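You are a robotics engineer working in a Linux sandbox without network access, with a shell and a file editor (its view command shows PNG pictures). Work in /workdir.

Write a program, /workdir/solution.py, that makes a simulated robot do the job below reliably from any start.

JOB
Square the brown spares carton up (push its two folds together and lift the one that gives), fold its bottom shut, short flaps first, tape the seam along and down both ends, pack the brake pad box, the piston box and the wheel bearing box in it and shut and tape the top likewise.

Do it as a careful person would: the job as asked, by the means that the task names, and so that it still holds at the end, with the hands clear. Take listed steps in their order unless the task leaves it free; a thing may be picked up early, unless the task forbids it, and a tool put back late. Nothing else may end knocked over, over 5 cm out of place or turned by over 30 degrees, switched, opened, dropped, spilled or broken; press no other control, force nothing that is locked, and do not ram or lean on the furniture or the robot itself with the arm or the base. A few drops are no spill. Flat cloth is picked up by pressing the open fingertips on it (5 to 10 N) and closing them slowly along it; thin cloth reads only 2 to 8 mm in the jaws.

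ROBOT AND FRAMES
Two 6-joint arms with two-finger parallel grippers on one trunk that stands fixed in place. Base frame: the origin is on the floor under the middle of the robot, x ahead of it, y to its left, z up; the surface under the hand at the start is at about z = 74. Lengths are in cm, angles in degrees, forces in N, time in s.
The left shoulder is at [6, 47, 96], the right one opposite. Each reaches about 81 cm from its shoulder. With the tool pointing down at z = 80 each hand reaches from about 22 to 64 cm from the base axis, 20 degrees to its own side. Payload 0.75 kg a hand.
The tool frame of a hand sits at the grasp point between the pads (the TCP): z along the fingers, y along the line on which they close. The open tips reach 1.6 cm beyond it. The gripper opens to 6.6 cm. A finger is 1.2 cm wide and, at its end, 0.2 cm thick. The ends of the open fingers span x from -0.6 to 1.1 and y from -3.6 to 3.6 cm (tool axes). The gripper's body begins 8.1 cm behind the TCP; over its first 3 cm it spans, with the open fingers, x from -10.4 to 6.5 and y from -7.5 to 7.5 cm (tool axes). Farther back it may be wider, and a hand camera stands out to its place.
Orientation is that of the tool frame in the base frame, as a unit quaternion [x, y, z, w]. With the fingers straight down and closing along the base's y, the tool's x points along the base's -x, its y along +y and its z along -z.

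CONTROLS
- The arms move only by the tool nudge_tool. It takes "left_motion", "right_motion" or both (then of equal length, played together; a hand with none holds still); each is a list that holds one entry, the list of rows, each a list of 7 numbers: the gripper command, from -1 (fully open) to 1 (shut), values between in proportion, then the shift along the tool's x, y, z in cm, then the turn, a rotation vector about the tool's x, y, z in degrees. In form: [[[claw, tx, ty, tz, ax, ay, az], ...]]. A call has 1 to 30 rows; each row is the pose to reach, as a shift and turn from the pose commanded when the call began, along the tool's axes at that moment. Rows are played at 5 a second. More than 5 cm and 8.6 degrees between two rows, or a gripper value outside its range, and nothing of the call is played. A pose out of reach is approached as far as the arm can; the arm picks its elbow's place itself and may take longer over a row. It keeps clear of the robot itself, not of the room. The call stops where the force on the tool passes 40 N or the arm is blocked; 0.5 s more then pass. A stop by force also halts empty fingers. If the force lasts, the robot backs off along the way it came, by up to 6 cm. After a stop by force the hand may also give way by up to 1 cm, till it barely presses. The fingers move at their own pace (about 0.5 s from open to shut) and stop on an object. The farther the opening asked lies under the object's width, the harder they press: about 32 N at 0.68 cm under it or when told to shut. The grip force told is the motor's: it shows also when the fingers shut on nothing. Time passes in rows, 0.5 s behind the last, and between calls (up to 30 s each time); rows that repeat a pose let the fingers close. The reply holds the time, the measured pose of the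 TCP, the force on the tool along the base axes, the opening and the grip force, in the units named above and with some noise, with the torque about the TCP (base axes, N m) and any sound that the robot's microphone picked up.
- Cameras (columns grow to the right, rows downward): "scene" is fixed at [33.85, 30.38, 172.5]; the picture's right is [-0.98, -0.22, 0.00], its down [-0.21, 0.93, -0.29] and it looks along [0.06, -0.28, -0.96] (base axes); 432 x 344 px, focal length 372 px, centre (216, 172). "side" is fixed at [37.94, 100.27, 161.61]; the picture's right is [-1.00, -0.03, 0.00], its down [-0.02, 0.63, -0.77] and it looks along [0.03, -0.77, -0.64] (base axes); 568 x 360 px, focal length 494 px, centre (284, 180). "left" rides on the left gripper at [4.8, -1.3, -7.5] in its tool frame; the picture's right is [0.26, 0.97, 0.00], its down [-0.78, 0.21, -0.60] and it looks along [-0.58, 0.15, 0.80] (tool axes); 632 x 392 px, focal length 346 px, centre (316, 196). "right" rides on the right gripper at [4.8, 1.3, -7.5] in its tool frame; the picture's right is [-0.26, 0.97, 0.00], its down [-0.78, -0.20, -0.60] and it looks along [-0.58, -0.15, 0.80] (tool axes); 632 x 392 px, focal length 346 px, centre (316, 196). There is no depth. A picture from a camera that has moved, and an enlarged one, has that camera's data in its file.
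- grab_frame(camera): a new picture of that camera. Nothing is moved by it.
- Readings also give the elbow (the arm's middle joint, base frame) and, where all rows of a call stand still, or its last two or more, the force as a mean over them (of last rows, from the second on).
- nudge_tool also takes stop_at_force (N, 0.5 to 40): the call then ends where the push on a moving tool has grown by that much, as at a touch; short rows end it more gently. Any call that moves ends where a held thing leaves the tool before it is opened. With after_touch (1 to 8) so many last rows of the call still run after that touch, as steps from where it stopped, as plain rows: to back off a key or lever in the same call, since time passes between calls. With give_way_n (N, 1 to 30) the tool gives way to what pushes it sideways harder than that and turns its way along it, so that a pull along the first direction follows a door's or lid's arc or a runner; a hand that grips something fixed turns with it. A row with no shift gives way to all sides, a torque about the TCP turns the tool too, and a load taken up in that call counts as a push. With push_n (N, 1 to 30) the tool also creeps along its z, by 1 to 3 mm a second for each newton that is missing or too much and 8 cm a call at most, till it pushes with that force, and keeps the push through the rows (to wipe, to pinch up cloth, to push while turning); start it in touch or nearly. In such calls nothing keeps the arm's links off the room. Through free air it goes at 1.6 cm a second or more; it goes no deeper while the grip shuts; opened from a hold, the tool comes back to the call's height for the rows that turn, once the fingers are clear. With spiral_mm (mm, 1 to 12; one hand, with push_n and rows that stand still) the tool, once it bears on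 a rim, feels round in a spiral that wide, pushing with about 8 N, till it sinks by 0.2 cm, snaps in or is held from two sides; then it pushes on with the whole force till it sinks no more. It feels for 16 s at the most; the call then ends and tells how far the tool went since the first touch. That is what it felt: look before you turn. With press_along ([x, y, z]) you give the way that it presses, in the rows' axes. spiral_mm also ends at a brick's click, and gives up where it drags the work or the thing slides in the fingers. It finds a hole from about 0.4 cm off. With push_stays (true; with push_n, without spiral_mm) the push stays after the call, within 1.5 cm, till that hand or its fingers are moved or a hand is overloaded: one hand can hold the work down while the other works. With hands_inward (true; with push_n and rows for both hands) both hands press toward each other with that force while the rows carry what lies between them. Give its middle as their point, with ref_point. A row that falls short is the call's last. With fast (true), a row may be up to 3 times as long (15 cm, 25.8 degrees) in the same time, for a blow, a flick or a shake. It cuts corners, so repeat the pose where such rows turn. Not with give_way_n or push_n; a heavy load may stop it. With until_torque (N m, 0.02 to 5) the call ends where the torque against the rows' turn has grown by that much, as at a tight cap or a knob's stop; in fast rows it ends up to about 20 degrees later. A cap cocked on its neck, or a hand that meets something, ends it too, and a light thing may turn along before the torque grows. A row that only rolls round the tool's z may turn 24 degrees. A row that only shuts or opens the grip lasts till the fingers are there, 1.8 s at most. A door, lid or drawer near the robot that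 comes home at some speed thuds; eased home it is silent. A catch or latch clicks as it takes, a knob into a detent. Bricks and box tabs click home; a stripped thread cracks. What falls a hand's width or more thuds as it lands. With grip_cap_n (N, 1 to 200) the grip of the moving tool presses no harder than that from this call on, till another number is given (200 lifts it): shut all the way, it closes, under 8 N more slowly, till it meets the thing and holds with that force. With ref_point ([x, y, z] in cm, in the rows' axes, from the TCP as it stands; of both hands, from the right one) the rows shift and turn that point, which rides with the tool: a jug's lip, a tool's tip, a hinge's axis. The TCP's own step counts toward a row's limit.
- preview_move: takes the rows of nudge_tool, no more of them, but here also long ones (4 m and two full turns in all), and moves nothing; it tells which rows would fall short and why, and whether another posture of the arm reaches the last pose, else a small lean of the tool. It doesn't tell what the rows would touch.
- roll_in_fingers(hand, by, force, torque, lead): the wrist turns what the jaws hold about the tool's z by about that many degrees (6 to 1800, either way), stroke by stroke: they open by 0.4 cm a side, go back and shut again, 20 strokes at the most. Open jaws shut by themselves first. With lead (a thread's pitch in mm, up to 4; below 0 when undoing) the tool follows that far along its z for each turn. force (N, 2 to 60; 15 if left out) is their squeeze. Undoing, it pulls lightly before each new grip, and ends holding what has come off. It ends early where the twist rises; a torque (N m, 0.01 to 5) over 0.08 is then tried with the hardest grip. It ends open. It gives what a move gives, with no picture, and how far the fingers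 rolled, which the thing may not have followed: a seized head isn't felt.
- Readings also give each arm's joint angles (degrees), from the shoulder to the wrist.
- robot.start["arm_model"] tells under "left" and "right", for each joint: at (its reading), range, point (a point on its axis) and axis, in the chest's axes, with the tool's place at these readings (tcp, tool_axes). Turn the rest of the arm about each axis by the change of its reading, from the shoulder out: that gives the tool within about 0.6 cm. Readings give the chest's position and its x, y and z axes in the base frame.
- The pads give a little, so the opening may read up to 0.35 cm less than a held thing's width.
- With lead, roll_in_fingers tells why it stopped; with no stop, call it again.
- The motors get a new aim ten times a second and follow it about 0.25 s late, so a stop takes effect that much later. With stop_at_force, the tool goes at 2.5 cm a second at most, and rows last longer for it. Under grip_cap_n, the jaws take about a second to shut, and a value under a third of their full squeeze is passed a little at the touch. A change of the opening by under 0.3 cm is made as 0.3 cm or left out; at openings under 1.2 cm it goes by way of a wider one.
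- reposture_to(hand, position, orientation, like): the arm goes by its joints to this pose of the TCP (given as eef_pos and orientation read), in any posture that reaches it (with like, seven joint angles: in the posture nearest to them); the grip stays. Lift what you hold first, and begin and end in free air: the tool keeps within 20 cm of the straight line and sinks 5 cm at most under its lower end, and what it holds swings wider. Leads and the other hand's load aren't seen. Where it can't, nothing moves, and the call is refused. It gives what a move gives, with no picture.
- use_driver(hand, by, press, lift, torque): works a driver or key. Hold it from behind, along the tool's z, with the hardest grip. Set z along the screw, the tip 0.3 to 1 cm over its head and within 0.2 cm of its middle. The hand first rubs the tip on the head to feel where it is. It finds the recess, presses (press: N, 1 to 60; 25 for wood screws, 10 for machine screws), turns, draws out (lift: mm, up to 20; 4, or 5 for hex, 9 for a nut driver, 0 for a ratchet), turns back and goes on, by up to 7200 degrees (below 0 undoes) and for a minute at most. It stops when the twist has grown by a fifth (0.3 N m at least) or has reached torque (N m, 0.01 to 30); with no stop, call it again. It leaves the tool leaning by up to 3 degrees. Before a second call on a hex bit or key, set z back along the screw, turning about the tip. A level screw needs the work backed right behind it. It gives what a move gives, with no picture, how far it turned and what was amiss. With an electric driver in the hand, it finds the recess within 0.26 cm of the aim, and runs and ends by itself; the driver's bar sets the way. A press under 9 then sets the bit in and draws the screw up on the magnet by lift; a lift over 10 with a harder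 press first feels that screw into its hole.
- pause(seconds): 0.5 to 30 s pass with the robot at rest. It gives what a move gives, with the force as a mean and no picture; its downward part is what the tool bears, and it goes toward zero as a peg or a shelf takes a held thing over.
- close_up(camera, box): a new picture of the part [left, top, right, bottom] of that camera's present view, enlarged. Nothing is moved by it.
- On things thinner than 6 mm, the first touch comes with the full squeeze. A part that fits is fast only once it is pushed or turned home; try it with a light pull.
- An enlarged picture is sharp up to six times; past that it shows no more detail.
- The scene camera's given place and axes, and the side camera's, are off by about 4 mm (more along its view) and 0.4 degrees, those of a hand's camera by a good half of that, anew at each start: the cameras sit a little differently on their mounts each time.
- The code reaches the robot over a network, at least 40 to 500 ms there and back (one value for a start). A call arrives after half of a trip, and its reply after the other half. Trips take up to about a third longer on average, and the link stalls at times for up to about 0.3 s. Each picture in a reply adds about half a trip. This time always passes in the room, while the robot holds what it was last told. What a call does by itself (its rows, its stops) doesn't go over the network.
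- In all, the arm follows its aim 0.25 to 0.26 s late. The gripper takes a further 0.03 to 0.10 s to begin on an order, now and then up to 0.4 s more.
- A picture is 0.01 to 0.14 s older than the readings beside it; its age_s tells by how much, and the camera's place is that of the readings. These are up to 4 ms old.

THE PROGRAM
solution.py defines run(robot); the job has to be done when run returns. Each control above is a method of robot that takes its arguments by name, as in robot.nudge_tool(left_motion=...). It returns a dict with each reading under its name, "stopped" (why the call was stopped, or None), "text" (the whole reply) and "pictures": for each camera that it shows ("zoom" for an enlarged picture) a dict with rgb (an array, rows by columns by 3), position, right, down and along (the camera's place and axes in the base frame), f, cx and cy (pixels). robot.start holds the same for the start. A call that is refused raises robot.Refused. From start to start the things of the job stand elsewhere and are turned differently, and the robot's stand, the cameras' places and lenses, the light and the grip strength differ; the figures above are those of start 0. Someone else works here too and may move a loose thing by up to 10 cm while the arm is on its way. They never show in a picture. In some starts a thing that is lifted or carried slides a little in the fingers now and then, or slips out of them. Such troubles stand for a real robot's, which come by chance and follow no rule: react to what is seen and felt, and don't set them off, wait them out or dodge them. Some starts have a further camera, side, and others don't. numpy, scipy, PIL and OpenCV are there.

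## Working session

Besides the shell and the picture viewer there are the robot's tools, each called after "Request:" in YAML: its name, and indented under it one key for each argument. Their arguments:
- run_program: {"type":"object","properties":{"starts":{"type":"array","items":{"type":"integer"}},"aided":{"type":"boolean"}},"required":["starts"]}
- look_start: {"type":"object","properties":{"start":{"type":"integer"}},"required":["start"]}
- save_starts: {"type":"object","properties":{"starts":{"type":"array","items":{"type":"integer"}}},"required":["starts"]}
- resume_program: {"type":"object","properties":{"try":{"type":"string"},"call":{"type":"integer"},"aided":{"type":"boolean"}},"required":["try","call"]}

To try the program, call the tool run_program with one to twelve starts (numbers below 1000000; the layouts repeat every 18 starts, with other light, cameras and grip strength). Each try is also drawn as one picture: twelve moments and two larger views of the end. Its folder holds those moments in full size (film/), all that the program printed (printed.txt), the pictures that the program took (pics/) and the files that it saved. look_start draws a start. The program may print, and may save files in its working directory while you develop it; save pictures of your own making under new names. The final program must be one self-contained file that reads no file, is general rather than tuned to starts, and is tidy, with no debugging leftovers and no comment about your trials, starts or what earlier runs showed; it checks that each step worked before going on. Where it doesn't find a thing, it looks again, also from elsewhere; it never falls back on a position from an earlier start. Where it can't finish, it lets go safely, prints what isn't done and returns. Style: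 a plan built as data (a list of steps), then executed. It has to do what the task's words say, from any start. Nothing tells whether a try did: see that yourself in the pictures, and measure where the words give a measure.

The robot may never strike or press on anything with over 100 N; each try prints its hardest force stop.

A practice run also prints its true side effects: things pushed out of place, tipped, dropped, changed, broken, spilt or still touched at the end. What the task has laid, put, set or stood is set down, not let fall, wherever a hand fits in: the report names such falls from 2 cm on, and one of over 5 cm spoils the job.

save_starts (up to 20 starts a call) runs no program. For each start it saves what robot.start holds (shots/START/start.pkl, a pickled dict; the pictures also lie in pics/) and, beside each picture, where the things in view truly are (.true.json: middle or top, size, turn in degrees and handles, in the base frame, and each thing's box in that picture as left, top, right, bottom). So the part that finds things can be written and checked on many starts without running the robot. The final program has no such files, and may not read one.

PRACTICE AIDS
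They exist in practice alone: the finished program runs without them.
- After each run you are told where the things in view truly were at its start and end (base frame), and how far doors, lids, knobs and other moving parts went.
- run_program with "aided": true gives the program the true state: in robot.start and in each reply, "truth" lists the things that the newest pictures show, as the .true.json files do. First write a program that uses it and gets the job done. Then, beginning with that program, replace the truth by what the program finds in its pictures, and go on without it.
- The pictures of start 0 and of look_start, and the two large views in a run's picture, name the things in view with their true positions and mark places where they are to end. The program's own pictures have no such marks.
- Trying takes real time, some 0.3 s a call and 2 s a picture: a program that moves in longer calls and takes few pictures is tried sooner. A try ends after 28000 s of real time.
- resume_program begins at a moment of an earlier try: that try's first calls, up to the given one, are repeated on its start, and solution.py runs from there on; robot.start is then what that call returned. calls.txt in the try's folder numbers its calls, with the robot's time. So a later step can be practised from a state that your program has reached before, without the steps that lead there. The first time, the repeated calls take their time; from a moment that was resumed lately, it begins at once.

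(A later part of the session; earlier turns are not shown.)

Request:
run_program:
  starts: [100,101,102,103,104,105,106,107,108,109,110,111]
  aided: false

```text
start 100: the program ran to its end; ended at 1104 s after 571 calls; force stops 0; side effects: none; picture: runs/121_start100/film.png
truly, at the start (base frame, cm): brown spares carton middle [39.7, -25.9, 74.2], turned -86.0 degrees; brake pad box middle [46.7, 5.0, 75.5], turned 10.0 degrees; brown spares carton inside top [35.3, -26.2, 81.8], turned -86.0 degrees; piston box middle [33.7, -2.1, 76.6], turned -34.0 degrees; wheel bearing box middle [60.3, -7.5, 75.4], turned -89.0 degrees; brown spares carton back wall middle [40.9, -40.8, 75.1], turned to 178.0 degrees (shut 90.0, open 0.0); brown spares carton back bottom flap middle [32.0, -41.5, 75.1], turned to 0.0 degrees (shut 90.0, open 0.0); brown spares carton right wall middle [41.1, -43.9, 74.4], turned to 2.0 degrees (shut 90.0, open 0.0); brown spares carton back top flap middle [49.7, -40.2, 75.1], turned to 0.0 degrees (shut 90.0, open 0.0); brown spares carton right bottom flap middle [32.6, -44.5, 74.4], turned to -0.0 degrees (shut 90.0, open 0.0); brown spares carton right top flap middle [49.6, -43.2, 74.4], turned to -0.0 degrees (shut 90.0, open 0.0); brown spares carton left wall middle [39.5, -22.9, 74.8], turned to 2.0 degrees (shut 90.0, open 0.0); brown spares carton front bottom flap middle [30.9, -26.6, 74.2], turned to 0.0 degrees (shut 90.0, open 0.0); brown spares carton front top flap middle [48.6, -25.2, 74.2], turned to 0.0 degrees (shut 90.0, open 0.0); brown spares carton left bottom flap middle [31.0, -23.5, 74.8], turned to 0.0 degrees (shut 90.0, open 0.0); brown spares carton left top flap middle [48.0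, -22.2, 74.8], turned to 0.0 degrees (shut 90.0, open 0.0)
truly, at the end (base frame, cm): brown spares carton middle [33.9, -12.3, 86.6], turned -100.0 degrees; brake pad box middle [51.6, 18.1, 75.5], turned -91.0 degrees; brown spares carton inside top [41.4, -13.7, 91.1], turned -100.0 degrees; piston box middle [60.0, 14.2, 76.6], turned -90.0 degrees; wheel bearing box middle [60.1, -16.2, 75.4], turned -91.0 degrees; brown spares carton right bottom flap middle [40.2, -20.5, 91.5], turned to 87.1 degrees (shut 90.0, open 0.0); brown spares carton right wall middle [39.5, -24.2, 86.6], turned to 89.9 degrees (shut 90.0, open 0.0); brown spares carton front bottom flap middle [36.9, -12.9, 94.1], turned to 52.2 degrees (shut 90.0, open 0.0); brown spares carton back bottom flap middle [46.0, -14.5, 94.1], turned to 52.1 degrees (shut 90.0, open 0.0); brown spares carton right top flap middle [39.5, -24.2, 78.2], turned to -0.0 degrees (shut 90.0, open 0.0); brown spares carton left bottom flap middle [42.7, -6.9, 91.5], turned to 87.1 degrees (shut 90.0, open 0.0); red tape gun middle [46.4, -32.6, 78.9], turned -120.0 degrees; brown spares carton back wall middle [49.0, -15.1, 86.6], turned to 90.1 degrees (shut 90.0, open 0.0); brown spares carton front top flap middle [33.9, -12.3, 77.8], turned to 0.2 degrees (shut 90.0, open 0.0); brown spares carton left wall middle [43.4, -3.2, 86.6], turned to 89.9 degrees (shut 90.0, open 0.0); brown spares carton back top flap middle [48.9, -15.1, 77.8], turned to 1.5 degrees (shut 90.0, open 0.0)
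truly, parts that move: brown spares carton back wall turns from 90 (shut) to 0 (open) degrees: 178 at the start, 45 to 178 on the way, 90.1 at the end; brown spares carton back bottom flap turns from 90 (shut) to 0 (open) degrees: 0 at the start, 0 to 90.3 on the way, 52.1 at the end; brown spares carton right wall turns from 90 (shut) to 0 (open) degrees: 2 at the start, 2 to 135 on the way, 89.9 at the end; brown spares carton back top flap turns from 90 (shut) to 0 (open) degrees: 0 at the start, -0.7 to 2.5 on the way, 1.5 at the end; brown spares carton right bottom flap turns from 90 (shut) to 0 (open) degrees: -0 at the start, -0 to 112.5 on the way, 87.1 at the end; brown spares carton right top flap turns from 90 (shut) to 0 (open) degrees: -0 at the start, -0 to -0 on the way, -0 at the end; brown spares carton left wall turns from 90 (shut) to 0 (open) degrees: 2 at the start, 2 to 135 on the way, 89.9 at the end; brown spares carton front bottom flap turns from 90 (shut) to 0 (open) degrees: 0 at the start, 0 to 90.3 on the way, 52.2 at the end
Trouble at "tape its bottom": stopped in row 20 (right hand): the held thing left the tool; the commanded pose is now the measured one
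Trouble at "tape its bottom": the tape gun was not found
Trouble at "tape its bottom": the tape gun was not found
Trouble at "tape its bottom": the tape gun was not found
Trouble at "tape its bottom": the tape gun was not found
Trouble at "tape its bottom": the tape gun was not found
Trouble at "tape its bottom": the tape gun was not found
Trouble at "tape its bottom": the tape gun was not found
Not done: tape its bottom; turn it over; pack the brake pad box; pack the piston box; pack the wheel bearing box; fold its top shut; tape its top; take the hands away

start 101: the program ran to its end; ended at 1251 s after 543 calls; force stops 0; side effects: none; picture: runs/121_start101/film.png
truly, at the start (base frame, cm): brown spares carton middle [45.0, -16.1, 74.2], turned -74.0 degrees; brake pad box middle [32.7, 8.4, 75.5], turned 34.0 degrees; brown spares carton inside top [40.7, -17.3, 81.8], turned -74.0 degrees; piston box middle [50.1, 12.2, 76.6], turned -77.0 degrees; wheel bearing box middle [42.1, 27.0, 75.4], turned -138.0 degrees; brown spares carton left bottom flap middle [36.0, -15.6, 74.8], turned to 0.0 degrees (shut 90.0, open 0.0); brown spares carton front bottom flap middle [36.5, -18.6, 74.2], turned to 0.0 degrees (shut 90.0, open 0.0); brown spares carton left wall middle [44.2, -13.2, 74.8], turned to 2.0 degrees (shut 90.0, open 0.0); brown spares carton back bottom flap middle [40.7, -33.0, 75.1], turned to 0.0 degrees (shut 90.0, open 0.0); brown spares carton left top flap middle [52.3, -10.8, 74.8], turned to 0.0 degrees (shut 90.0, open 0.0); brown spares carton back wall middle [49.2, -30.5, 75.1], turned to 178.0 degrees (shut 90.0, open 0.0); brown spares carton right bottom flap middle [41.9, -35.7, 74.4], turned to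 -0.0 degrees (shut 90.0, open 0.0); brown spares carton front top flap middle [53.6, -13.6, 74.2], turned to 0.0 degrees (shut 90.0, open 0.0); brown spares carton right wall middle [50.0, -33.4, 74.4], turned to 2.0 degrees (shut 90.0, open 0.0); brown spares carton back top flap middle [57.7, -28.0, 75.1], turned to 0.0 degrees (shut 90.0, open 0.0); brown spares carton right top flap middle [58.2, -31.0, 74.4], turned to -0.0 degrees (shut 90.0, open 0.0)
truly, at the end (base frame, cm): brown spares carton middle [47.0, -17.1, 79.2], turned -100.0 degrees; brake pad box middle [41.4, -12.2, 76.2], turned 27.0 degrees; brown spares carton inside top [39.4, -15.8, 74.8], turned -100.0 degrees; piston box middle [40.6, -20.8, 77.3], turned -53.0 degrees; wheel bearing box middle [41.5, -12.3, 79.1], turned -154.0 degrees; brown spares carton right top flap middle [38.2, -22.6, 83.9], turned to 90.0 degrees (shut 90.0, open 0.0); brown spares carton back top flap middle [35.6, -15.1, 84.3], turned to 90.2 degrees (shut 90.0, open 0.0); brown spares carton right wall middle [37.6, -26.3, 79.2], turned to 89.9 degrees (shut 90.0, open 0.0); brown spares carton front top flap middle [43.2, -16.5, 84.3], turned to 90.3 degrees (shut 90.0, open 0.0); brown spares carton back wall middle [31.9, -14.5, 79.2], turned to 90.1 degrees (shut 90.0, open 0.0); brown spares carton left top flap middle [40.6, -9.0, 83.9], turned to 90.0 degrees (shut 90.0, open 0.0); brown spares carton back bottom flap middle [35.6, -15.1, 74.2], turned to 90.0 degrees (shut 90.0, open 0.0); brown spares carton front bottom flap middle [43.2, -16.5, 74.2], turned to 90.0 degrees (shut 90.0, open 0.0); brown spares carton left wall middle [41.3, -5.3, 79.2], turned to 89.9 degrees (shut 90.0, open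 0.0); brown spares carton left bottom flap middle [40.6, -9.0, 74.5], turned to 89.7 degrees (shut 90.0, open 0.0); red tape gun middle [43.5, -53.4, 76.9], turned -1.0 degrees
truly, parts that move: brown spares carton left bottom flap turns from 90 (shut) to 0 (open) degrees: 0 at the start, 0 to 115.2 on the way, 89.7 at the end; brown spares carton front bottom flap turns from 90 (shut) to 0 (open) degrees: 0 at the start, 0 to 90.3 on the way, 90 at the end; brown spares carton left wall turns from 90 (shut) to 0 (open) degrees: 2 at the start, 2 to 134.9 on the way, 89.9 at the end; brown spares carton back bottom flap turns from 90 (shut) to 0 (open) degrees: 0 at the start, 0 to 90.4 on the way, 90 at the end; brown spares carton left top flap turns from 90 (shut) to 0 (open) degrees: 0 at the start, 0 to 115.3 on the way, 90 at the end; brown spares carton back wall turns from 90 (shut) to 0 (open) degrees: 178 at the start, 45.1 to 178 on the way, 90.1 at the end; brown spares carton right bottom flap turns from 90 (shut) to 0 (open) degrees: -0 at the start, -0 to 109.9 on the way, 89.7 at the end; brown spares carton front top flap turns from 90 (shut) to 0 (open) degrees: 0 at the start, -0.6 to 90.3 on the way, 90.3 at the end
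The job is done.

start 102: the program ran to its end; ended at 1566 s after 570 calls; force stops 0; side effects: none; picture: runs/121_start102/film.png
truly, at the start (base frame, cm): brown spares carton middle [50.0, -2.5, 74.2], turned -90.0 degrees; brake pad box middle [41.1, 13.9, 75.5], turned -152.0 degrees; brown spares carton inside top [45.5, -2.5, 81.8], turned -90.0 degrees; piston box middle [36.6, 26.0, 76.6], turned -82.0 degrees; wheel bearing box middle [64.2, 28.1, 75.4], turned 21.0 degrees; brown spares carton back bottom flap middle [41.1, -17.5, 75.1], turned to 0.0 degrees (shut 90.0, open 0.0); brown spares carton front bottom flap middle [41.1, -2.5, 74.2], turned to 0.0 degrees (shut 90.0, open 0.0); brown spares carton left bottom flap middle [41.5, 0.5, 74.8], turned to 0.0 degrees (shut 90.0, open 0.0); brown spares carton back wall middle [50.0, -17.5, 75.1], turned to 178.0 degrees (shut 90.0, open 0.0); brown spares carton left wall middle [50.0, 0.5, 74.8], turned to 2.0 degrees (shut 90.0, open 0.0); brown spares carton back top flap middle [58.9, -17.5, 75.1], turned to 0.0 degrees (shut 90.0, open 0.0); brown spares carton front top flap middle [58.9, -2.5, 74.2], turned to 0.0 degrees (shut 90.0, open 0.0); brown spares carton left top flap middle [58.5, 0.5, 74.8], turned to 0.0 degrees (shut 90.0, open 0.0)
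truly, at the end (base frame, cm): brown spares carton middle [46.5, -17.4, 79.2], turned -100.0 degrees; brake pad box middle [41.4, -12.1, 76.2], turned -151.0 degrees; brown spares carton inside top [39.0, -16.0, 74.8], turned -100.0 degrees; piston box middle [40.3, -21.0, 77.3], turned 126.0 degrees; wheel bearing box middle [41.3, -12.2, 79.1], turned 24.0 degrees; brown spares carton right top flap middle [37.7, -22.8, 83.9], turned to 90.0 degrees (shut 90.0, open 0.0); brown spares carton back top flap middle [35.2, -15.3, 84.3], turned to 90.3 degrees (shut 90.0, open 0.0); brown spares carton right wall middle [37.0, -26.5, 79.2], turned to 89.9 degrees (shut 90.0, open 0.0); brown spares carton front top flap middle [42.8, -16.7, 84.3], turned to 90.3 degrees (shut 90.0, open 0.0); brown spares carton back wall middle [31.4, -14.6, 79.2], turned to 90.1 degrees (shut 90.0, open 0.0); brown spares carton left top flap middle [40.2, -9.3, 83.9], turned to 90.0 degrees (shut 90.0, open 0.0); brown spares carton back bottom flap middle [35.2, -15.3, 74.2], turned to 90.0 degrees (shut 90.0, open 0.0); brown spares carton front bottom flap middle [42.8, -16.7, 74.2], turned to 90.0 degrees (shut 90.0, open 0.0); brown spares carton left wall middle [40.9, -5.5, 79.2], turned to 89.9 degrees (shut 90.0, open 0.0); brown spares carton left bottom flap middle [40.2, -9.3, 74.5], turned to 89.7 degrees (shut 90.0, open 0.0); red tape gun middle [54.0, -43.3, 76.9], turned -1.0 degrees
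truly, parts that move: brown spares carton back bottom flap turns from 90 (shut) to 0 (open) degrees: 0 at the start, 0 to 90.3 on the way, 90 at the end; brown spares carton front bottom flap turns from 90 (shut) to 0 (open) degrees: 0 at the start, 0 to 90.3 on the way, 90 at the end; brown spares carton left bottom flap turns from 90 (shut) to 0 (open) degrees: 0 at the start, 0 to 114.8 on the way, 89.7 at the end; brown spares carton back wall turns from 90 (shut) to 0 (open) degrees: 178 at the start, 45 to 178 on the way, 90.1 at the end; brown spares carton left wall turns from 90 (shut) to 0 (open) degrees: 2 at the start, 2 to 135 on the way, 89.9 at the end; brown spares carton back top flap turns from 90 (shut) to 0 (open) degrees: 0 at the start, -0.1 to 90.3 on the way, 90.3 at the end; brown spares carton front top flap turns from 90 (shut) to 0 (open) degrees: 0 at the start, -4.4 to 90.3 on the way, 90.3 at the end; brown spares carton left top flap turns from 90 (shut) to 0 (open) degrees: 0 at the start, 0 to 114.9 on the way, 90 at the end
Trouble at "square the carton up": the brake pad box is not where it was seen
The job is done.

start 103: the program ran to its end; ended at 1778 s after 637 calls; force stops 0; side effects: none; picture: runs/121_start103/film.png
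truly, at the start (base frame, cm): brake pad box middle [38.0, 0.7, 75.5], turned 109.0 degrees; brown spares carton inside top [44.5, -19.6, 81.8], turned -81.0 degrees; piston box middle [40.1, 17.9, 76.6], turned -13.0 degrees; wheel bearing box middle [50.5, 0.7, 75.4], turned 126.0 degrees; brown spares carton back bottom flap middle [42.5, -35.1, 75.1], turned to 0.0 degrees (shut 90.0, open 0.0); brown spares carton back wall middle [51.2, -33.7, 75.1], turned to 178.0 degrees (shut 90.0, open 0.0); brown spares carton right bottom flap middle [43.3, -38.0, 74.4], turned to -0.0 degrees (shut 90.0, open 0.0); brown spares carton front bottom flap middle [40.1, -20.3, 74.2], turned to 0.0 degrees (shut 90.0, open 0.0); brown spares carton left bottom flap middle [40.0, -17.3, 74.8], turned to 0.0 degrees (shut 90.0, open 0.0); brown spares carton right wall middle [51.7, -36.7, 74.4], turned to 2.0 degrees (shut 90.0, open 0.0); brown spares carton left wall middle [48.4, -15.9, 74.8], turned to 2.0 degrees (shut 90.0, open 0.0); brown spares carton back top flap middle [60.0, -32.3, 75.1], turned to 0.0 degrees (shut 90.0, open 0.0); brown spares carton front top flap middle [57.6, -17.5, 74.2], turned to 0.0 degrees (shut 90.0, open 0.0); brown spares carton left top flap middle [56.8, -14.6, 74.8], turned to 0.0 degrees (shut 90.0, open 0.0); red tape gun middle [54.4, -58.5, 76.9], turned 0.0 degrees
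truly, at the end (base frame, cm): brown spares carton middle [47.3, -16.5, 79.2], turned -100.0 degrees; brake pad box middle [41.8, -11.4, 76.2], turned -153.0 degrees; brown spares carton inside top [39.7, -15.2, 74.8], turned -100.0 degrees; piston box middle [40.8, -20.2, 77.3], turned -53.0 degrees; wheel bearing box middle [42.1, -11.8, 79.1], turned -153.0 degrees; brown spares carton right top flap middle [38.5, -22.0, 83.9], turned to 90.0 degrees (shut 90.0, open 0.0); brown spares carton back top flap middle [35.9, -14.6, 84.3], turned to 90.1 degrees (shut 90.0, open 0.0); brown spares carton right wall middle [37.9, -25.7, 79.2], turned to 89.7 degrees (shut 90.0, open 0.0); brown spares carton front top flap middle [43.5, -15.8, 84.3], turned to 90.3 degrees (shut 90.0, open 0.0); brown spares carton back wall middle [32.1, -13.9, 79.2], turned to 90.3 degrees (shut 90.0, open 0.0); brown spares carton left top flap middle [40.9, -8.4, 83.9], turned to 90.0 degrees (shut 90.0, open 0.0); brown spares carton back bottom flap middle [35.9, -14.6, 74.2], turned to 90.0 degrees (shut 90.0, open 0.0); brown spares carton front bottom flap middle [43.5, -15.8, 74.2], turned to 90.0 degrees (shut 90.0, open 0.0); brown spares carton left wall middle [41.5, -4.7, 79.2], turned to 89.7 degrees (shut 90.0, open 0.0); brown spares carton left bottom flap middle [40.9, -8.4, 74.5], turned to 89.7 degrees (shut 90.0, open 0.0)
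truly, parts that move: brown spares carton back bottom flap turns from 90 (shut) to 0 (open) degrees: 0 at the start, 0 to 90.3 on the way, 90 at the end; brown spares carton back wall turns from 90 (shut) to 0 (open) degrees: 178 at the start, 45.7 to 178 on the way, 90.3 at the end; brown spares carton right bottom flap turns from 90 (shut) to 0 (open) degrees: -0 at the start, -0 to 110.8 on the way, 89.7 at the end; brown spares carton front bottom flap turns from 90 (shut) to 0 (open) degrees: 0 at the start, 0 to 90.4 on the way, 90 at the end; brown spares carton left bottom flap turns from 90 (shut) to 0 (open) degrees: 0 at the start, 0 to 114.9 on the way, 89.7 at the end; brown spares carton right wall turns from 90 (shut) to 0 (open) degrees: 2 at the start, 2 to 134.3 on the way, 89.7 at the end; brown spares carton left wall turns from 90 (shut) to 0 (open) degrees: 2 at the start, 2 to 134.3 on the way, 89.7 at the end; brown spares carton back top flap turns from 90 (shut) to 0 (open) degrees: 0 at the start, -0.5 to 90.3 on the way, 90.1 at the end
Trouble at "pack the piston box": the piston box is not where it was seen
Trouble at "pack the wheel bearing box": stopped in row 5 (left hand): the held thing left the tool; the commanded pose is now the measured one
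The job is done.

start 104: the program ran to its end; ended at 1414 s after 577 calls; force stops 0; side effects: none; picture: runs/121_start104/film.png
truly, at the start (base frame, cm): brown spares carton middle [38.4, -17.4, 74.2], turned -108.0 degrees; brake pad box middle [53.7, 16.2, 75.5], turned -66.0 degrees; brown spares carton inside top [34.2, -16.0, 81.8], turned -108.0 degrees; piston box middle [35.0, 5.3, 76.6], turned 135.0 degrees; wheel bearing box middle [51.8, 4.1, 75.4], turned 164.0 degrees; brown spares carton back wall middle [33.9, -31.7, 75.1], turned to 178.0 degrees (shut 90.0, open 0.0); brown spares carton back top flap middle [42.4, -34.3, 75.1], turned to 0.0 degrees (shut 90.0, open 0.0); brown spares carton left bottom flap middle [31.3, -11.9, 74.8], turned to 0.0 degrees (shut 90.0, open 0.0); brown spares carton back bottom flap middle [25.4, -29.0, 75.1], turned to 0.0 degrees (shut 90.0, open 0.0); brown spares carton left wall middle [39.4, -14.5, 74.8], turned to 2.0 degrees (shut 90.0, open 0.0); brown spares carton front bottom flap middle [30.0, -14.7, 74.2], turned to 0.0 degrees (shut 90.0, open 0.0); brown spares carton front top flap middle [46.9, -20.1, 74.2], turned to 0.0 degrees (shut 90.0, open 0.0); brown spares carton left top flap middle [47.4, -17.1, 74.8], turned to 0.0 degrees (shut 90.0, open 0.0); red tape gun middle [44.4, -53.5, 76.9], turned 0.0 degrees
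truly, at the end (base frame, cm): brown spares carton middle [46.7, -16.9, 79.2], turned -100.0 degrees; brake pad box middle [41.1, -11.7, 76.2], turned 27.0 degrees; brown spares carton inside top [39.1, -15.5, 74.8], turned -100.0 degrees; piston box middle [40.3, -20.4, 77.3], turned 128.0 degrees; wheel bearing box middle [41.5, -11.7, 79.1], turned -153.0 degrees; brown spares carton right top flap middle [37.8, -22.3, 83.9], turned to 90.0 degrees (shut 90.0, open 0.0); brown spares carton back top flap middle [35.3, -14.8, 84.3], turned to 90.2 degrees (shut 90.0, open 0.0); brown spares carton right wall middle [37.2, -26.0, 79.2], turned to 89.7 degrees (shut 90.0, open 0.0); brown spares carton front top flap middle [42.9, -16.2, 84.3], turned to 90.3 degrees (shut 90.0, open 0.0); brown spares carton back wall middle [31.5, -14.1, 79.2], turned to 90.3 degrees (shut 90.0, open 0.0); brown spares carton left top flap middle [40.3, -8.7, 83.9], turned to 90.0 degrees (shut 90.0, open 0.0); brown spares carton back bottom flap middle [35.3, -14.8, 74.2], turned to 90.0 degrees (shut 90.0, open 0.0); brown spares carton front bottom flap middle [42.9, -16.2, 74.2], turned to 90.0 degrees (shut 90.0, open 0.0); brown spares carton left wall middle [41.0, -5.0, 79.2], turned to 89.7 degrees (shut 90.0, open 0.0); brown spares carton left bottom flap middle [40.3, -8.7, 74.5], turned to 89.7 degrees (shut 90.0, open 0.0); red tape gun middle [43.5, -53.5, 76.9], turned -1.0 degrees
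truly, parts that move: brown spares carton back wall turns from 90 (shut) to 0 (open) degrees: 178 at the start, 45 to 178 on the way, 90.3 at the end; brown spares carton back top flap turns from 90 (shut) to 0 (open) degrees: 0 at the start, -1.7 to 90.3 on the way, 90.2 at the end; brown spares carton left bottom flap turns from 90 (shut) to 0 (open) degrees: 0 at the start, 0 to 112.7 on the way, 89.7 at the end; brown spares carton back bottom flap turns from 90 (shut) to 0 (open) degrees: 0 at the start, 0 to 90.4 on the way, 90 at the end; brown spares carton left wall turns from 90 (shut) to 0 (open) degrees: 2 at the start, 2 to 135 on the way, 89.7 at the end; brown spares carton front bottom flap turns from 90 (shut) to 0 (open) degrees: 0 at the start, 0 to 90.4 on the way, 90 at the end; brown spares carton front top flap turns from 90 (shut) to 0 (open) degrees: 0 at the start, -2.7 to 90.3 on the way, 90.3 at the end; brown spares carton left top flap turns from 90 (shut) to 0 (open) degrees: 0 at the start, 0 to 111.5 on the way, 90 at the end
Trouble at "square the carton up": the brake pad box is not where it was seen
The job is done.

start 105: the program ran to its end; ended at 1345 s after 565 calls; force stops 0; side effects: none; picture: runs/121_start105/film.png
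truly, at the start (base frame, cm): brown spares carton middle [32.6, -14.2, 74.2], turned -94.0 degrees; brake pad box middle [41.7, 5.9, 75.5], turned 36.0 degrees; brown spares carton inside top [28.1, -13.8, 81.8], turned -94.0 degrees; piston box middle [31.5, 15.6, 76.6], turned 107.0 degrees; wheel bearing box middle [55.3, 13.9, 75.4], turned 169.0 degrees; brown spares carton back wall middle [31.5, -29.1, 75.1], turned to 178.0 degrees (shut 90.0, open 0.0); brown spares carton back top flap middle [40.4, -29.7, 75.1], turned to 0.0 degrees (shut 90.0, open 0.0); brown spares carton left wall middle [32.8, -11.1, 74.8], turned to 2.0 degrees (shut 90.0, open 0.0); brown spares carton front top flap middle [41.4, -14.8, 74.2], turned to 0.0 degrees (shut 90.0, open 0.0); brown spares carton left top flap middle [41.2, -11.7, 74.8], turned to 0.0 degrees (shut 90.0, open 0.0); brown spares carton back bottom flap middle [22.7, -28.5, 75.1], turned to 0.0 degrees (shut 90.0, open 0.0); brown spares carton front bottom flap middle [23.7, -13.5, 74.2], turned to 0.0 degrees (shut 90.0, open 0.0); brown spares carton left bottom flap middle [24.3, -10.6, 74.8], turned to 0.0 degrees (shut 90.0, open 0.0); leaflet middle [69.8, -18.5, 87.3], turned -78.0 degrees; red tape gun middle [44.4, -53.5, 76.9], turned 0.0 degrees
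truly, at the end (base frame, cm): brown spares carton middle [47.1, -17.7, 79.2], turned -101.0 degrees; brake pad box middle [41.9, -12.8, 76.2], turned 25.0 degrees; brown spares carton inside top [39.6, -16.3, 74.8], turned -101.0 degrees; piston box middle [40.9, -21.8, 77.3], turned -54.0 degrees; wheel bearing box middle [41.8, -12.7, 79.1], turned -155.0 degrees; brown spares carton right top flap middle [38.3, -23.0, 83.9], turned to 90.0 degrees (shut 90.0, open 0.0); brown spares carton back top flap middle [35.8, -15.5, 84.3], turned to 90.2 degrees (shut 90.0, open 0.0); brown spares carton right wall middle [37.6, -26.8, 79.2], turned to 90.0 degrees (shut 90.0, open 0.0); brown spares carton front top flap middle [43.4, -17.0, 84.3], turned to 90.3 degrees (shut 90.0, open 0.0); brown spares carton back wall middle [32.0, -14.8, 79.2], turned to 90.0 degrees (shut 90.0, open 0.0); brown spares carton left top flap middle [40.8, -9.5, 83.9], turned to 90.0 degrees (shut 90.0, open 0.0); brown spares carton back bottom flap middle [35.8, -15.5, 74.2], turned to 90.0 degrees (shut 90.0, open 0.0); brown spares carton front bottom flap middle [43.4, -17.0, 74.2], turned to 90.0 degrees (shut 90.0, open 0.0); brown spares carton left wall middle [41.5, -5.8, 79.2], turned to 90.0 degrees (shut 90.0, open 0.0); brown spares carton left bottom flap middle [40.8, -9.5, 74.5], turned to 89.7 degrees (shut 90.0, open 0.0); red tape gun middle [43.9, -54.0, 76.9], turned 0.0 degrees
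truly, parts that move: brown spares carton back wall turns from 90 (shut) to 0 (open) degrees: 178 at the start, 45 to 178 on the way, 90 at the end; brown spares carton back top flap turns from 90 (shut) to 0 (open) degrees: 0 at the start, -1.3 to 90.3 on the way, 90.2 at the end; brown spares carton left wall turns from 90 (shut) to 0 (open) degrees: 2 at the start, 2 to 135 on the way, 90 at the end; brown spares carton front top flap turns from 90 (shut) to 0 (open) degrees: 0 at the start, -1.2 to 90.4 on the way, 90.3 at the end; brown spares carton left top flap turns from 90 (shut) to 0 (open) degrees: 0 at the start, 0 to 112.5 on the way, 90 at the end; brown spares carton back bottom flap turns from 90 (shut) to 0 (open) degrees: 0 at the start, 0 to 90.3 on the way, 90 at the end; brown spares carton front bottom flap turns from 90 (shut) to 0 (open) degrees: 0 at the start, 0 to 90.3 on the way, 90 at the end; brown spares carton left bottom flap turns from 90 (shut) to 0 (open) degrees: 0 at the start, 0 to 114.9 on the way, 89.7 at the end
The job is done.

start 106: the program ran to its end; ended at 1290 s after 551 calls; force stops 0; side effects: none; picture: runs/121_start106/film.png
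truly, at the start (base frame, cm): brown spares carton middle [40.5, -11.3, 74.2], turned -71.0 degrees; brake pad box middle [48.1, 10.2, 75.5], turned -47.0 degrees; brown spares carton inside top [36.3, -12.7, 81.8], turned -71.0 degrees; piston box middle [50.6, 28.9, 76.6], turned -120.0 degrees; wheel bearing box middle [31.8, 26.4, 75.4], turned 34.0 degrees; brown spares carton front bottom flap middle [32.1, -14.1, 74.2], turned to 0.0 degrees (shut 90.0, open 0.0); brown spares carton left bottom flap middle [31.5, -11.1, 74.8], turned to 0.0 degrees (shut 90.0, open 0.0); brown spares carton left wall middle [39.6, -8.4, 74.8], turned to 2.0 degrees (shut 90.0, open 0.0); brown spares carton back bottom flap middle [36.9, -28.3, 75.1], turned to 0.0 degrees (shut 90.0, open 0.0); brown spares carton back wall middle [45.3, -25.5, 75.1], turned to 178.0 degrees (shut 90.0, open 0.0); brown spares carton right bottom flap middle [38.2, -31.1, 74.4], turned to -0.0 degrees (shut 90.0, open 0.0); brown spares carton right wall middle [46.3, -28.4, 74.4], turned to 2.0 degrees (shut 90.0, open 0.0); brown spares carton left top flap middle [47.6, -5.7, 74.8], turned to 0.0 degrees (shut 90.0, open 0.0); brown spares carton front top flap middle [49.0, -8.4, 74.2], turned to 0.0 degrees (shut 90.0, open 0.0); brown spares carton back top flap middle [53.7, -22.6, 75.1], turned to 0.0 degrees (shut 90.0, open 0.0); leaflet middle [71.3, -7.1, 87.3], turned -84.0 degrees
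truly, at the end (base frame, cm): brown spares carton middle [46.9, -17.0, 79.2], turned -100.0 degrees; brake pad box middle [41.3, -12.2, 76.2], turned 28.0 degrees; brown spares carton inside top [39.4, -15.6, 74.8], turned -100.0 degrees; piston box middle [40.5, -20.7, 77.3], turned 127.0 degrees; wheel bearing box middle [41.6, -12.0, 79.1], turned 27.0 degrees; brown spares carton right top flap middle [38.1, -22.4, 83.9], turned to 90.0 degrees (shut 90.0, open 0.0); brown spares carton back top flap middle [35.5, -15.0, 84.3], turned to 90.3 degrees (shut 90.0, open 0.0); brown spares carton right wall middle [37.5, -26.2, 79.2], turned to 89.6 degrees (shut 90.0, open 0.0); brown spares carton front top flap middle [43.2, -16.3, 84.3], turned to 90.3 degrees (shut 90.0, open 0.0); brown spares carton back wall middle [31.8, -14.3, 79.2], turned to 90.4 degrees (shut 90.0, open 0.0); brown spares carton left top flap middle [40.6, -8.9, 83.9], turned to 90.0 degrees (shut 90.0, open 0.0); brown spares carton back bottom flap middle [35.5, -15.0, 74.2], turned to 90.0 degrees (shut 90.0, open 0.0); brown spares carton front bottom flap middle [43.2, -16.3, 74.2], turned to 90.0 degrees (shut 90.0, open 0.0); red tape gun middle [43.6, -48.4, 76.9], turned -1.0 degrees; brown spares carton left wall middle [41.2, -5.1, 79.2], turned to 89.6 degrees (shut 90.0, open 0.0); brown spares carton left bottom flap middle [40.6, -8.9, 74.5], turned to 89.7 degrees (shut 90.0, open 0.0)
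truly, parts that move: brown spares carton front bottom flap turns from 90 (shut) to 0 (open) degrees: 0 at the start, 0 to 90.3 on the way, 90 at the end; brown spares carton left bottom flap turns from 90 (shut) to 0 (open) degrees: 0 at the start, 0 to 114.7 on the way, 89.7 at the end; brown spares carton left wall turns from 90 (shut) to 0 (open) degrees: 2 at the start, 2 to 133.6 on the way, 89.6 at the end; brown spares carton back bottom flap turns from 90 (shut) to 0 (open) degrees: 0 at the start, 0 to 90.3 on the way, 90 at the end; brown spares carton back wall turns from 90 (shut) to 0 (open) degrees: 178 at the start, 46.4 to 178 on the way, 90.4 at the end; brown spares carton right bottom flap turns from 90 (shut) to 0 (open) degrees: -0 at the start, -0 to 114.6 on the way, 89.7 at the end; brown spares carton right wall turns from 90 (shut) to 0 (open) degrees: 2 at the start, 2 to 133.6 on the way, 89.6 at the end; brown spares carton left top flap turns from 90 (shut) to 0 (open) degrees: 0 at the start, 0 to 114.7 on the way, 90 at the end
The job is done.

start 107: the program ran to its end; ended at 1604 s after 655 calls; force stops 0; side effects: none; picture: runs/121_start107/film.png
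truly, at the start (base frame, cm): brown spares carton middle [46.5, -11.1, 74.2], turned -84.0 degrees; brake pad box middle [30.4, 4.0, 75.5], turned 178.0 degrees; brown spares carton inside top [42.0, -11.5, 81.8], turned -84.0 degrees; piston box middle [33.1, 23.8, 76.6], turned -157.0 degrees; wheel bearing box middle [46.4, 8.3, 75.4], turned 114.0 degrees; brown spares carton back bottom flap middle [39.1, -26.9, 75.1], turned to 0.0 degrees (shut 90.0, open 0.0); brown spares carton right bottom flap middle [39.7, -29.8, 74.4], turned to -0.0 degrees (shut 90.0, open 0.0); brown spares carton back wall middle [47.9, -26.0, 75.1], turned to 178.0 degrees (shut 90.0, open 0.0); brown spares carton right wall middle [48.2, -29.0, 74.4], turned to 2.0 degrees (shut 90.0, open 0.0); brown spares carton front bottom flap middle [37.6, -11.9, 74.2], turned to 0.0 degrees (shut 90.0, open 0.0); brown spares carton left bottom flap middle [37.7, -8.9, 74.8], turned to 0.0 degrees (shut 90.0, open 0.0); brown spares carton back top flap middle [56.7, -25.2, 75.1], turned to 0.0 degrees (shut 90.0, open 0.0); brown spares carton left wall middle [46.2, -8.1, 74.8], turned to 2.0 degrees (shut 90.0, open 0.0); brown spares carton right top flap middle [56.6, -28.2, 74.4], turned to -0.0 degrees (shut 90.0, open 0.0); brown spares carton front top flap middle [55.3, -10.2, 74.2], turned to 0.0 degrees (shut 90.0, open 0.0); brown spares carton left top flap middle [54.6, -7.3, 74.8], turned to 0.0 degrees (shut 90.0, open 0.0)
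truly, at the end (base frame, cm): brown spares carton middle [46.9, -17.5, 79.2], turned -100.0 degrees; brake pad box middle [41.1, -12.6, 76.2], turned -153.0 degrees; brown spares carton inside top [39.3, -16.2, 74.8], turned -100.0 degrees; piston box middle [40.5, -21.7, 77.3], turned 126.0 degrees; wheel bearing box middle [41.8, -12.2, 79.1], turned -155.0 degrees; brown spares carton right top flap middle [38.1, -22.9, 83.9], turned to 90.0 degrees (shut 90.0, open 0.0); brown spares carton back top flap middle [35.5, -15.5, 84.3], turned to 90.3 degrees (shut 90.0, open 0.0); brown spares carton right wall middle [37.4, -26.7, 79.2], turned to 89.9 degrees (shut 90.0, open 0.0); brown spares carton front top flap middle [43.1, -16.9, 84.3], turned to 90.2 degrees (shut 90.0, open 0.0); brown spares carton back wall middle [31.8, -14.8, 79.2], turned to 90.1 degrees (shut 90.0, open 0.0); brown spares carton left top flap middle [40.5, -9.4, 83.9], turned to 90.0 degrees (shut 90.0, open 0.0); brown spares carton back bottom flap middle [35.5, -15.5, 74.2], turned to 90.0 degrees (shut 90.0, open 0.0); brown spares carton front bottom flap middle [43.1, -16.9, 74.2], turned to 90.0 degrees (shut 90.0, open 0.0); brown spares carton left wall middle [41.2, -5.7, 79.2], turned to 89.9 degrees (shut 90.0, open 0.0); brown spares carton left bottom flap middle [40.5, -9.4, 74.5], turned to 89.7 degrees (shut 90.0, open 0.0); red tape gun middle [43.5, -53.2, 76.9], turned -1.0 degrees
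truly, parts that move: brown spares carton back bottom flap turns from 90 (shut) to 0 (open) degrees: 0 at the start, 0 to 90.4 on the way, 90 at the end; brown spares carton right bottom flap turns from 90 (shut) to 0 (open) degrees: -0 at the start, -0 to 110.8 on the way, 89.7 at the end; brown spares carton back wall turns from 90 (shut) to 0 (open) degrees: 178 at the start, 46.4 to 178 on the way, 90.1 at the end; brown spares carton right wall turns from 90 (shut) to 0 (open) degrees: 2 at the start, 2 to 133.6 on the way, 89.9 at the end; brown spares carton front bottom flap turns from 90 (shut) to 0 (open) degrees: 0 at the start, 0 to 90.3 on the way, 90 at the end; brown spares carton left bottom flap turns from 90 (shut) to 0 (open) degrees: 0 at the start, 0 to 108.6 on the way, 89.7 at the end; brown spares carton back top flap turns from 90 (shut) to 0 (open) degrees: 0 at the start, -1.3 to 90.3 on the way, 90.3 at the end; brown spares carton left wall turns from 90 (shut) to 0 (open) degrees: 2 at the start, 2 to 133.6 on the way, 89.9 at the end
Trouble at "square the carton up": the fold has not given
Trouble at "square the carton up": the fold has not given
The job is done.

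start 108: the program ran to its end; ended at 1307 s after 554 calls; force stops 0; side effects: none; picture: runs/121_start108/film.png
truly, at the start (base frame, cm): brown spares carton middle [44.7, -6.8, 74.2], turned -95.0 degrees; brake pad box middle [35.7, 30.8, 75.5], turned -66.0 degrees; brown spares carton inside top [40.2, -6.5, 81.8], turned -95.0 degrees; piston box middle [56.8, 17.9, 76.6], turned -100.0 degrees; wheel bearing box middle [49.8, 30.1, 75.4], turned -20.0 degrees; brown spares carton left bottom flap middle [36.5, -3.1, 74.8], turned to 0.0 degrees (shut 90.0, open 0.0); brown spares carton front bottom flap middle [35.8, -6.1, 74.2], turned to 0.0 degrees (shut 90.0, open 0.0); brown spares carton left wall middle [44.9, -3.8, 74.8], turned to 2.0 degrees (shut 90.0, open 0.0); brown spares carton back bottom flap middle [34.5, -21.0, 75.1], turned to 0.0 degrees (shut 90.0, open 0.0); brown spares carton back wall middle [43.3, -21.8, 75.1], turned to 178.0 degrees (shut 90.0, open 0.0); brown spares carton left top flap middle [53.4, -4.6, 74.8], turned to 0.0 degrees (shut 90.0, open 0.0); brown spares carton front top flap middle [53.5, -7.6, 74.2], turned to 0.0 degrees (shut 90.0, open 0.0); brown spares carton back top flap middle [52.2, -22.6, 75.1], turned to 0.0 degrees (shut 90.0, open 0.0); leaflet middle [71.5, -12.5, 87.3], turned -109.0 degrees; red tape gun middle [44.4, -43.5, 76.9], turned 0.0 degrees
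truly, at the end (base frame, cm): brown spares carton middle [47.0, -17.7, 79.2], turned -101.0 degrees; brake pad box middle [41.4, -12.6, 76.2], turned -154.0 degrees; brown spares carton inside top [39.5, -16.2, 74.8], turned -101.0 degrees; piston box middle [40.5, -21.1, 77.3], turned -54.0 degrees; wheel bearing box middle [41.7, -12.8, 79.1], turned 25.0 degrees; brown spares carton right top flap middle [38.1, -23.0, 83.9], turned to 90.0 degrees (shut 90.0, open 0.0); brown spares carton back top flap middle [35.7, -15.5, 84.3], turned to 90.2 degrees (shut 90.0, open 0.0); brown spares carton right wall middle [37.4, -26.7, 79.2], turned to 89.8 degrees (shut 90.0, open 0.0); brown spares carton front top flap middle [43.3, -17.0, 84.3], turned to 90.3 degrees (shut 90.0, open 0.0); brown spares carton back wall middle [31.9, -14.8, 79.2], turned to 90.2 degrees (shut 90.0, open 0.0); brown spares carton left top flap middle [40.8, -9.5, 83.9], turned to 90.0 degrees (shut 90.0, open 0.0); red tape gun middle [43.4, -43.8, 76.9], turned 0.0 degrees; brown spares carton back bottom flap middle [35.7, -15.5, 74.2], turned to 90.0 degrees (shut 90.0, open 0.0); brown spares carton front bottom flap middle [43.3, -17.0, 74.2], turned to 90.0 degrees (shut 90.0, open 0.0); brown spares carton left wall middle [41.5, -5.8, 79.2], turned to 89.8 degrees (shut 90.0, open 0.0); brown spares carton left bottom flap middle [40.8, -9.5, 74.5], turned to 89.7 degrees (shut 90.0, open 0.0)
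truly, parts that move: brown spares carton left bottom flap turns from 90 (shut) to 0 (open) degrees: 0 at the start, 0 to 114 on the way, 89.7 at the end; brown spares carton front bottom flap turns from 90 (shut) to 0 (open) degrees: 0 at the start, 0 to 90.3 on the way, 90 at the end; brown spares carton left wall turns from 90 (shut) to 0 (open) degrees: 2 at the start, 2 to 134.5 on the way, 89.8 at the end; brown spares carton back bottom flap turns from 90 (shut) to 0 (open) degrees: 0 at the start, 0 to 90.3 on the way, 90 at the end; brown spares carton back wall turns from 90 (shut) to 0 (open) degrees: 178 at the start, 45.5 to 178 on the way, 90.2 at the end; brown spares carton left top flap turns from 90 (shut) to 0 (open) degrees: 0 at the start, 0 to 108.3 on the way, 90 at the end; brown spares carton front top flap turns from 90 (shut) to 0 (open) degrees: 0 at the start, -1.7 to 90.3 on the way, 90.3 at the end; brown spares carton back top flap turns from 90 (shut) to 0 (open) degrees: 0 at the start, -0.7 to 90.3 on the way, 90.2 at the end
Trouble at "pack the wheel bearing box": the fingers have not closed on the wheel bearing box
The job is done.

start 109: the program ran to its end; ended at 1356 s after 536 calls; force stops 0; side effects: none; picture: runs/121_start109/film.png
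truly, at the start (base frame, cm): brown spares carton middle [44.7, -5.0, 74.2], turned -83.0 degrees; brake pad box middle [33.9, 24.3, 75.5], turned 130.0 degrees; brown spares carton inside top [40.3, -5.5, 81.8], turned -83.0 degrees; piston box middle [46.4, 15.0, 76.6], turned -125.0 degrees; wheel bearing box middle [60.1, 16.8, 75.4], turned -154.0 degrees; brown spares carton front bottom flap middle [35.9, -6.1, 74.2], turned to 0.0 degrees (shut 90.0, open 0.0); brown spares carton left bottom flap middle [35.9, -3.0, 74.8], turned to 0.0 degrees (shut 90.0, open 0.0); brown spares carton back bottom flap middle [37.8, -20.9, 75.1], turned to 0.0 degrees (shut 90.0, open 0.0); brown spares carton right bottom flap middle [38.5, -23.9, 74.4], turned to -0.0 degrees (shut 90.0, open 0.0); brown spares carton left wall middle [44.3, -2.0, 74.8], turned to 2.0 degrees (shut 90.0, open 0.0); brown spares carton back wall middle [46.6, -19.8, 75.1], turned to 178.0 degrees (shut 90.0, open 0.0); brown spares carton right wall middle [47.0, -22.8, 74.4], turned to 2.0 degrees (shut 90.0, open 0.0); brown spares carton left top flap middle [52.8, -0.9, 74.8], turned to 0.0 degrees (shut 90.0, open 0.0); brown spares carton front top flap middle [53.5, -3.8, 74.2], turned to 0.0 degrees (shut 90.0, open 0.0); brown spares carton back top flap middle [55.4, -18.7, 75.1], turned to 0.0 degrees (shut 90.0, open 0.0); brown spares carton right top flap middle [55.4, -21.8, 74.4], turned to -0.0 degrees (shut 90.0, open 0.0)
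truly, at the end (base frame, cm): brown spares carton middle [46.8, -17.4, 79.2], turned -101.0 degrees; brake pad box middle [41.2, -12.6, 76.2], turned 25.0 degrees; brown spares carton inside top [39.2, -16.0, 74.8], turned -101.0 degrees; piston box middle [40.5, -20.6, 77.3], turned 126.0 degrees; wheel bearing box middle [41.7, -12.3, 79.1], turned -157.0 degrees; brown spares carton right top flap middle [37.9, -22.8, 83.9], turned to 90.0 degrees (shut 90.0, open 0.0); brown spares carton back top flap middle [35.4, -15.3, 84.3], turned to 89.9 degrees (shut 90.0, open 0.0); brown spares carton right wall middle [37.2, -26.5, 79.2], turned to 89.7 degrees (shut 90.0, open 0.0); brown spares carton front top flap middle [43.0, -16.7, 84.3], turned to 90.3 degrees (shut 90.0, open 0.0); brown spares carton back wall middle [31.7, -14.6, 79.2], turned to 90.3 degrees (shut 90.0, open 0.0); brown spares carton left top flap middle [40.5, -9.3, 83.9], turned to 90.0 degrees (shut 90.0, open 0.0); brown spares carton right bottom flap middle [37.9, -22.8, 74.5], turned to 89.7 degrees (shut 90.0, open 0.0); brown spares carton back bottom flap middle [35.4, -15.3, 74.2], turned to 90.0 degrees (shut 90.0, open 0.0); brown spares carton front bottom flap middle [43.0, -16.7, 74.2], turned to 90.0 degrees (shut 90.0, open 0.0); red tape gun middle [48.1, -43.3, 76.9], turned 1.0 degrees; brown spares carton left wall middle [41.2, -5.5, 79.2], turned to 89.7 degrees (shut 90.0, open 0.0)
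truly, parts that move: brown spares carton front bottom flap turns from 90 (shut) to 0 (open) degrees: 0 at the start, 0 to 90.3 on the way, 90 at the end; brown spares carton left bottom flap turns from 90 (shut) to 0 (open) degrees: 0 at the start, 0 to 114.9 on the way, 89.7 at the end; brown spares carton back bottom flap turns from 90 (shut) to 0 (open) degrees: 0 at the start, 0 to 90.4 on the way, 90 at the end; brown spares carton right bottom flap turns from 90 (shut) to 0 (open) degrees: -0 at the start, -0 to 114.6 on the way, 89.7 at the end; brown spares carton left wall turns from 90 (shut) to 0 (open) degrees: 2 at the start, 2 to 135 on the way, 89.7 at the end; brown spares carton back wall turns from 90 (shut) to 0 (open) degrees: 178 at the start, 45 to 178 on the way, 90.3 at the end; brown spares carton right wall turns from 90 (shut) to 0 (open) degrees: 2 at the start, 2 to 135 on the way, 89.7 at the end; brown spares carton left top flap turns from 90 (shut) to 0 (open) degrees: 0 at the start, 0 to 115.2 on the way, 90 at the end
The job is done.

start 110: the program ran to its end; ended at 1034 s after 502 calls; force stops 0; side effects: none; picture: runs/121_start110/film.png
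truly, at the start (base frame, cm): brake pad box middle [51.9, 9.3, 75.5], turned -140.0 degrees; brown spares carton inside top [28.6, -6.9, 81.8], turned -85.0 degrees; piston box middle [36.2, 22.0, 76.6], turned -92.0 degrees; wheel bearing box middle [57.3, 26.5, 75.4], turned -11.0 degrees; brown spares carton left bottom flap middle [24.4, -4.3, 74.8], turned to 0.0 degrees (shut 90.0, open 0.0); brown spares carton left wall middle [32.8, -3.6, 74.8], turned to 2.0 degrees (shut 90.0, open 0.0); brown spares carton front bottom flap middle [24.2, -7.3, 74.2], turned to 0.0 degrees (shut 90.0, open 0.0); brown spares carton left top flap middle [41.3, -2.8, 74.8], turned to 0.0 degrees (shut 90.0, open 0.0); brown spares carton back bottom flap middle [25.6, -22.3, 75.1], turned to 0.0 degrees (shut 90.0, open 0.0); brown spares carton back wall middle [34.4, -21.5, 75.1], turned to 178.0 degrees (shut 90.0, open 0.0); brown spares carton front top flap middle [41.9, -5.8, 74.2], turned to 0.0 degrees (shut 90.0, open 0.0); brown spares carton back top flap middle [43.3, -20.7, 75.1], turned to 0.0 degrees (shut 90.0, open 0.0)
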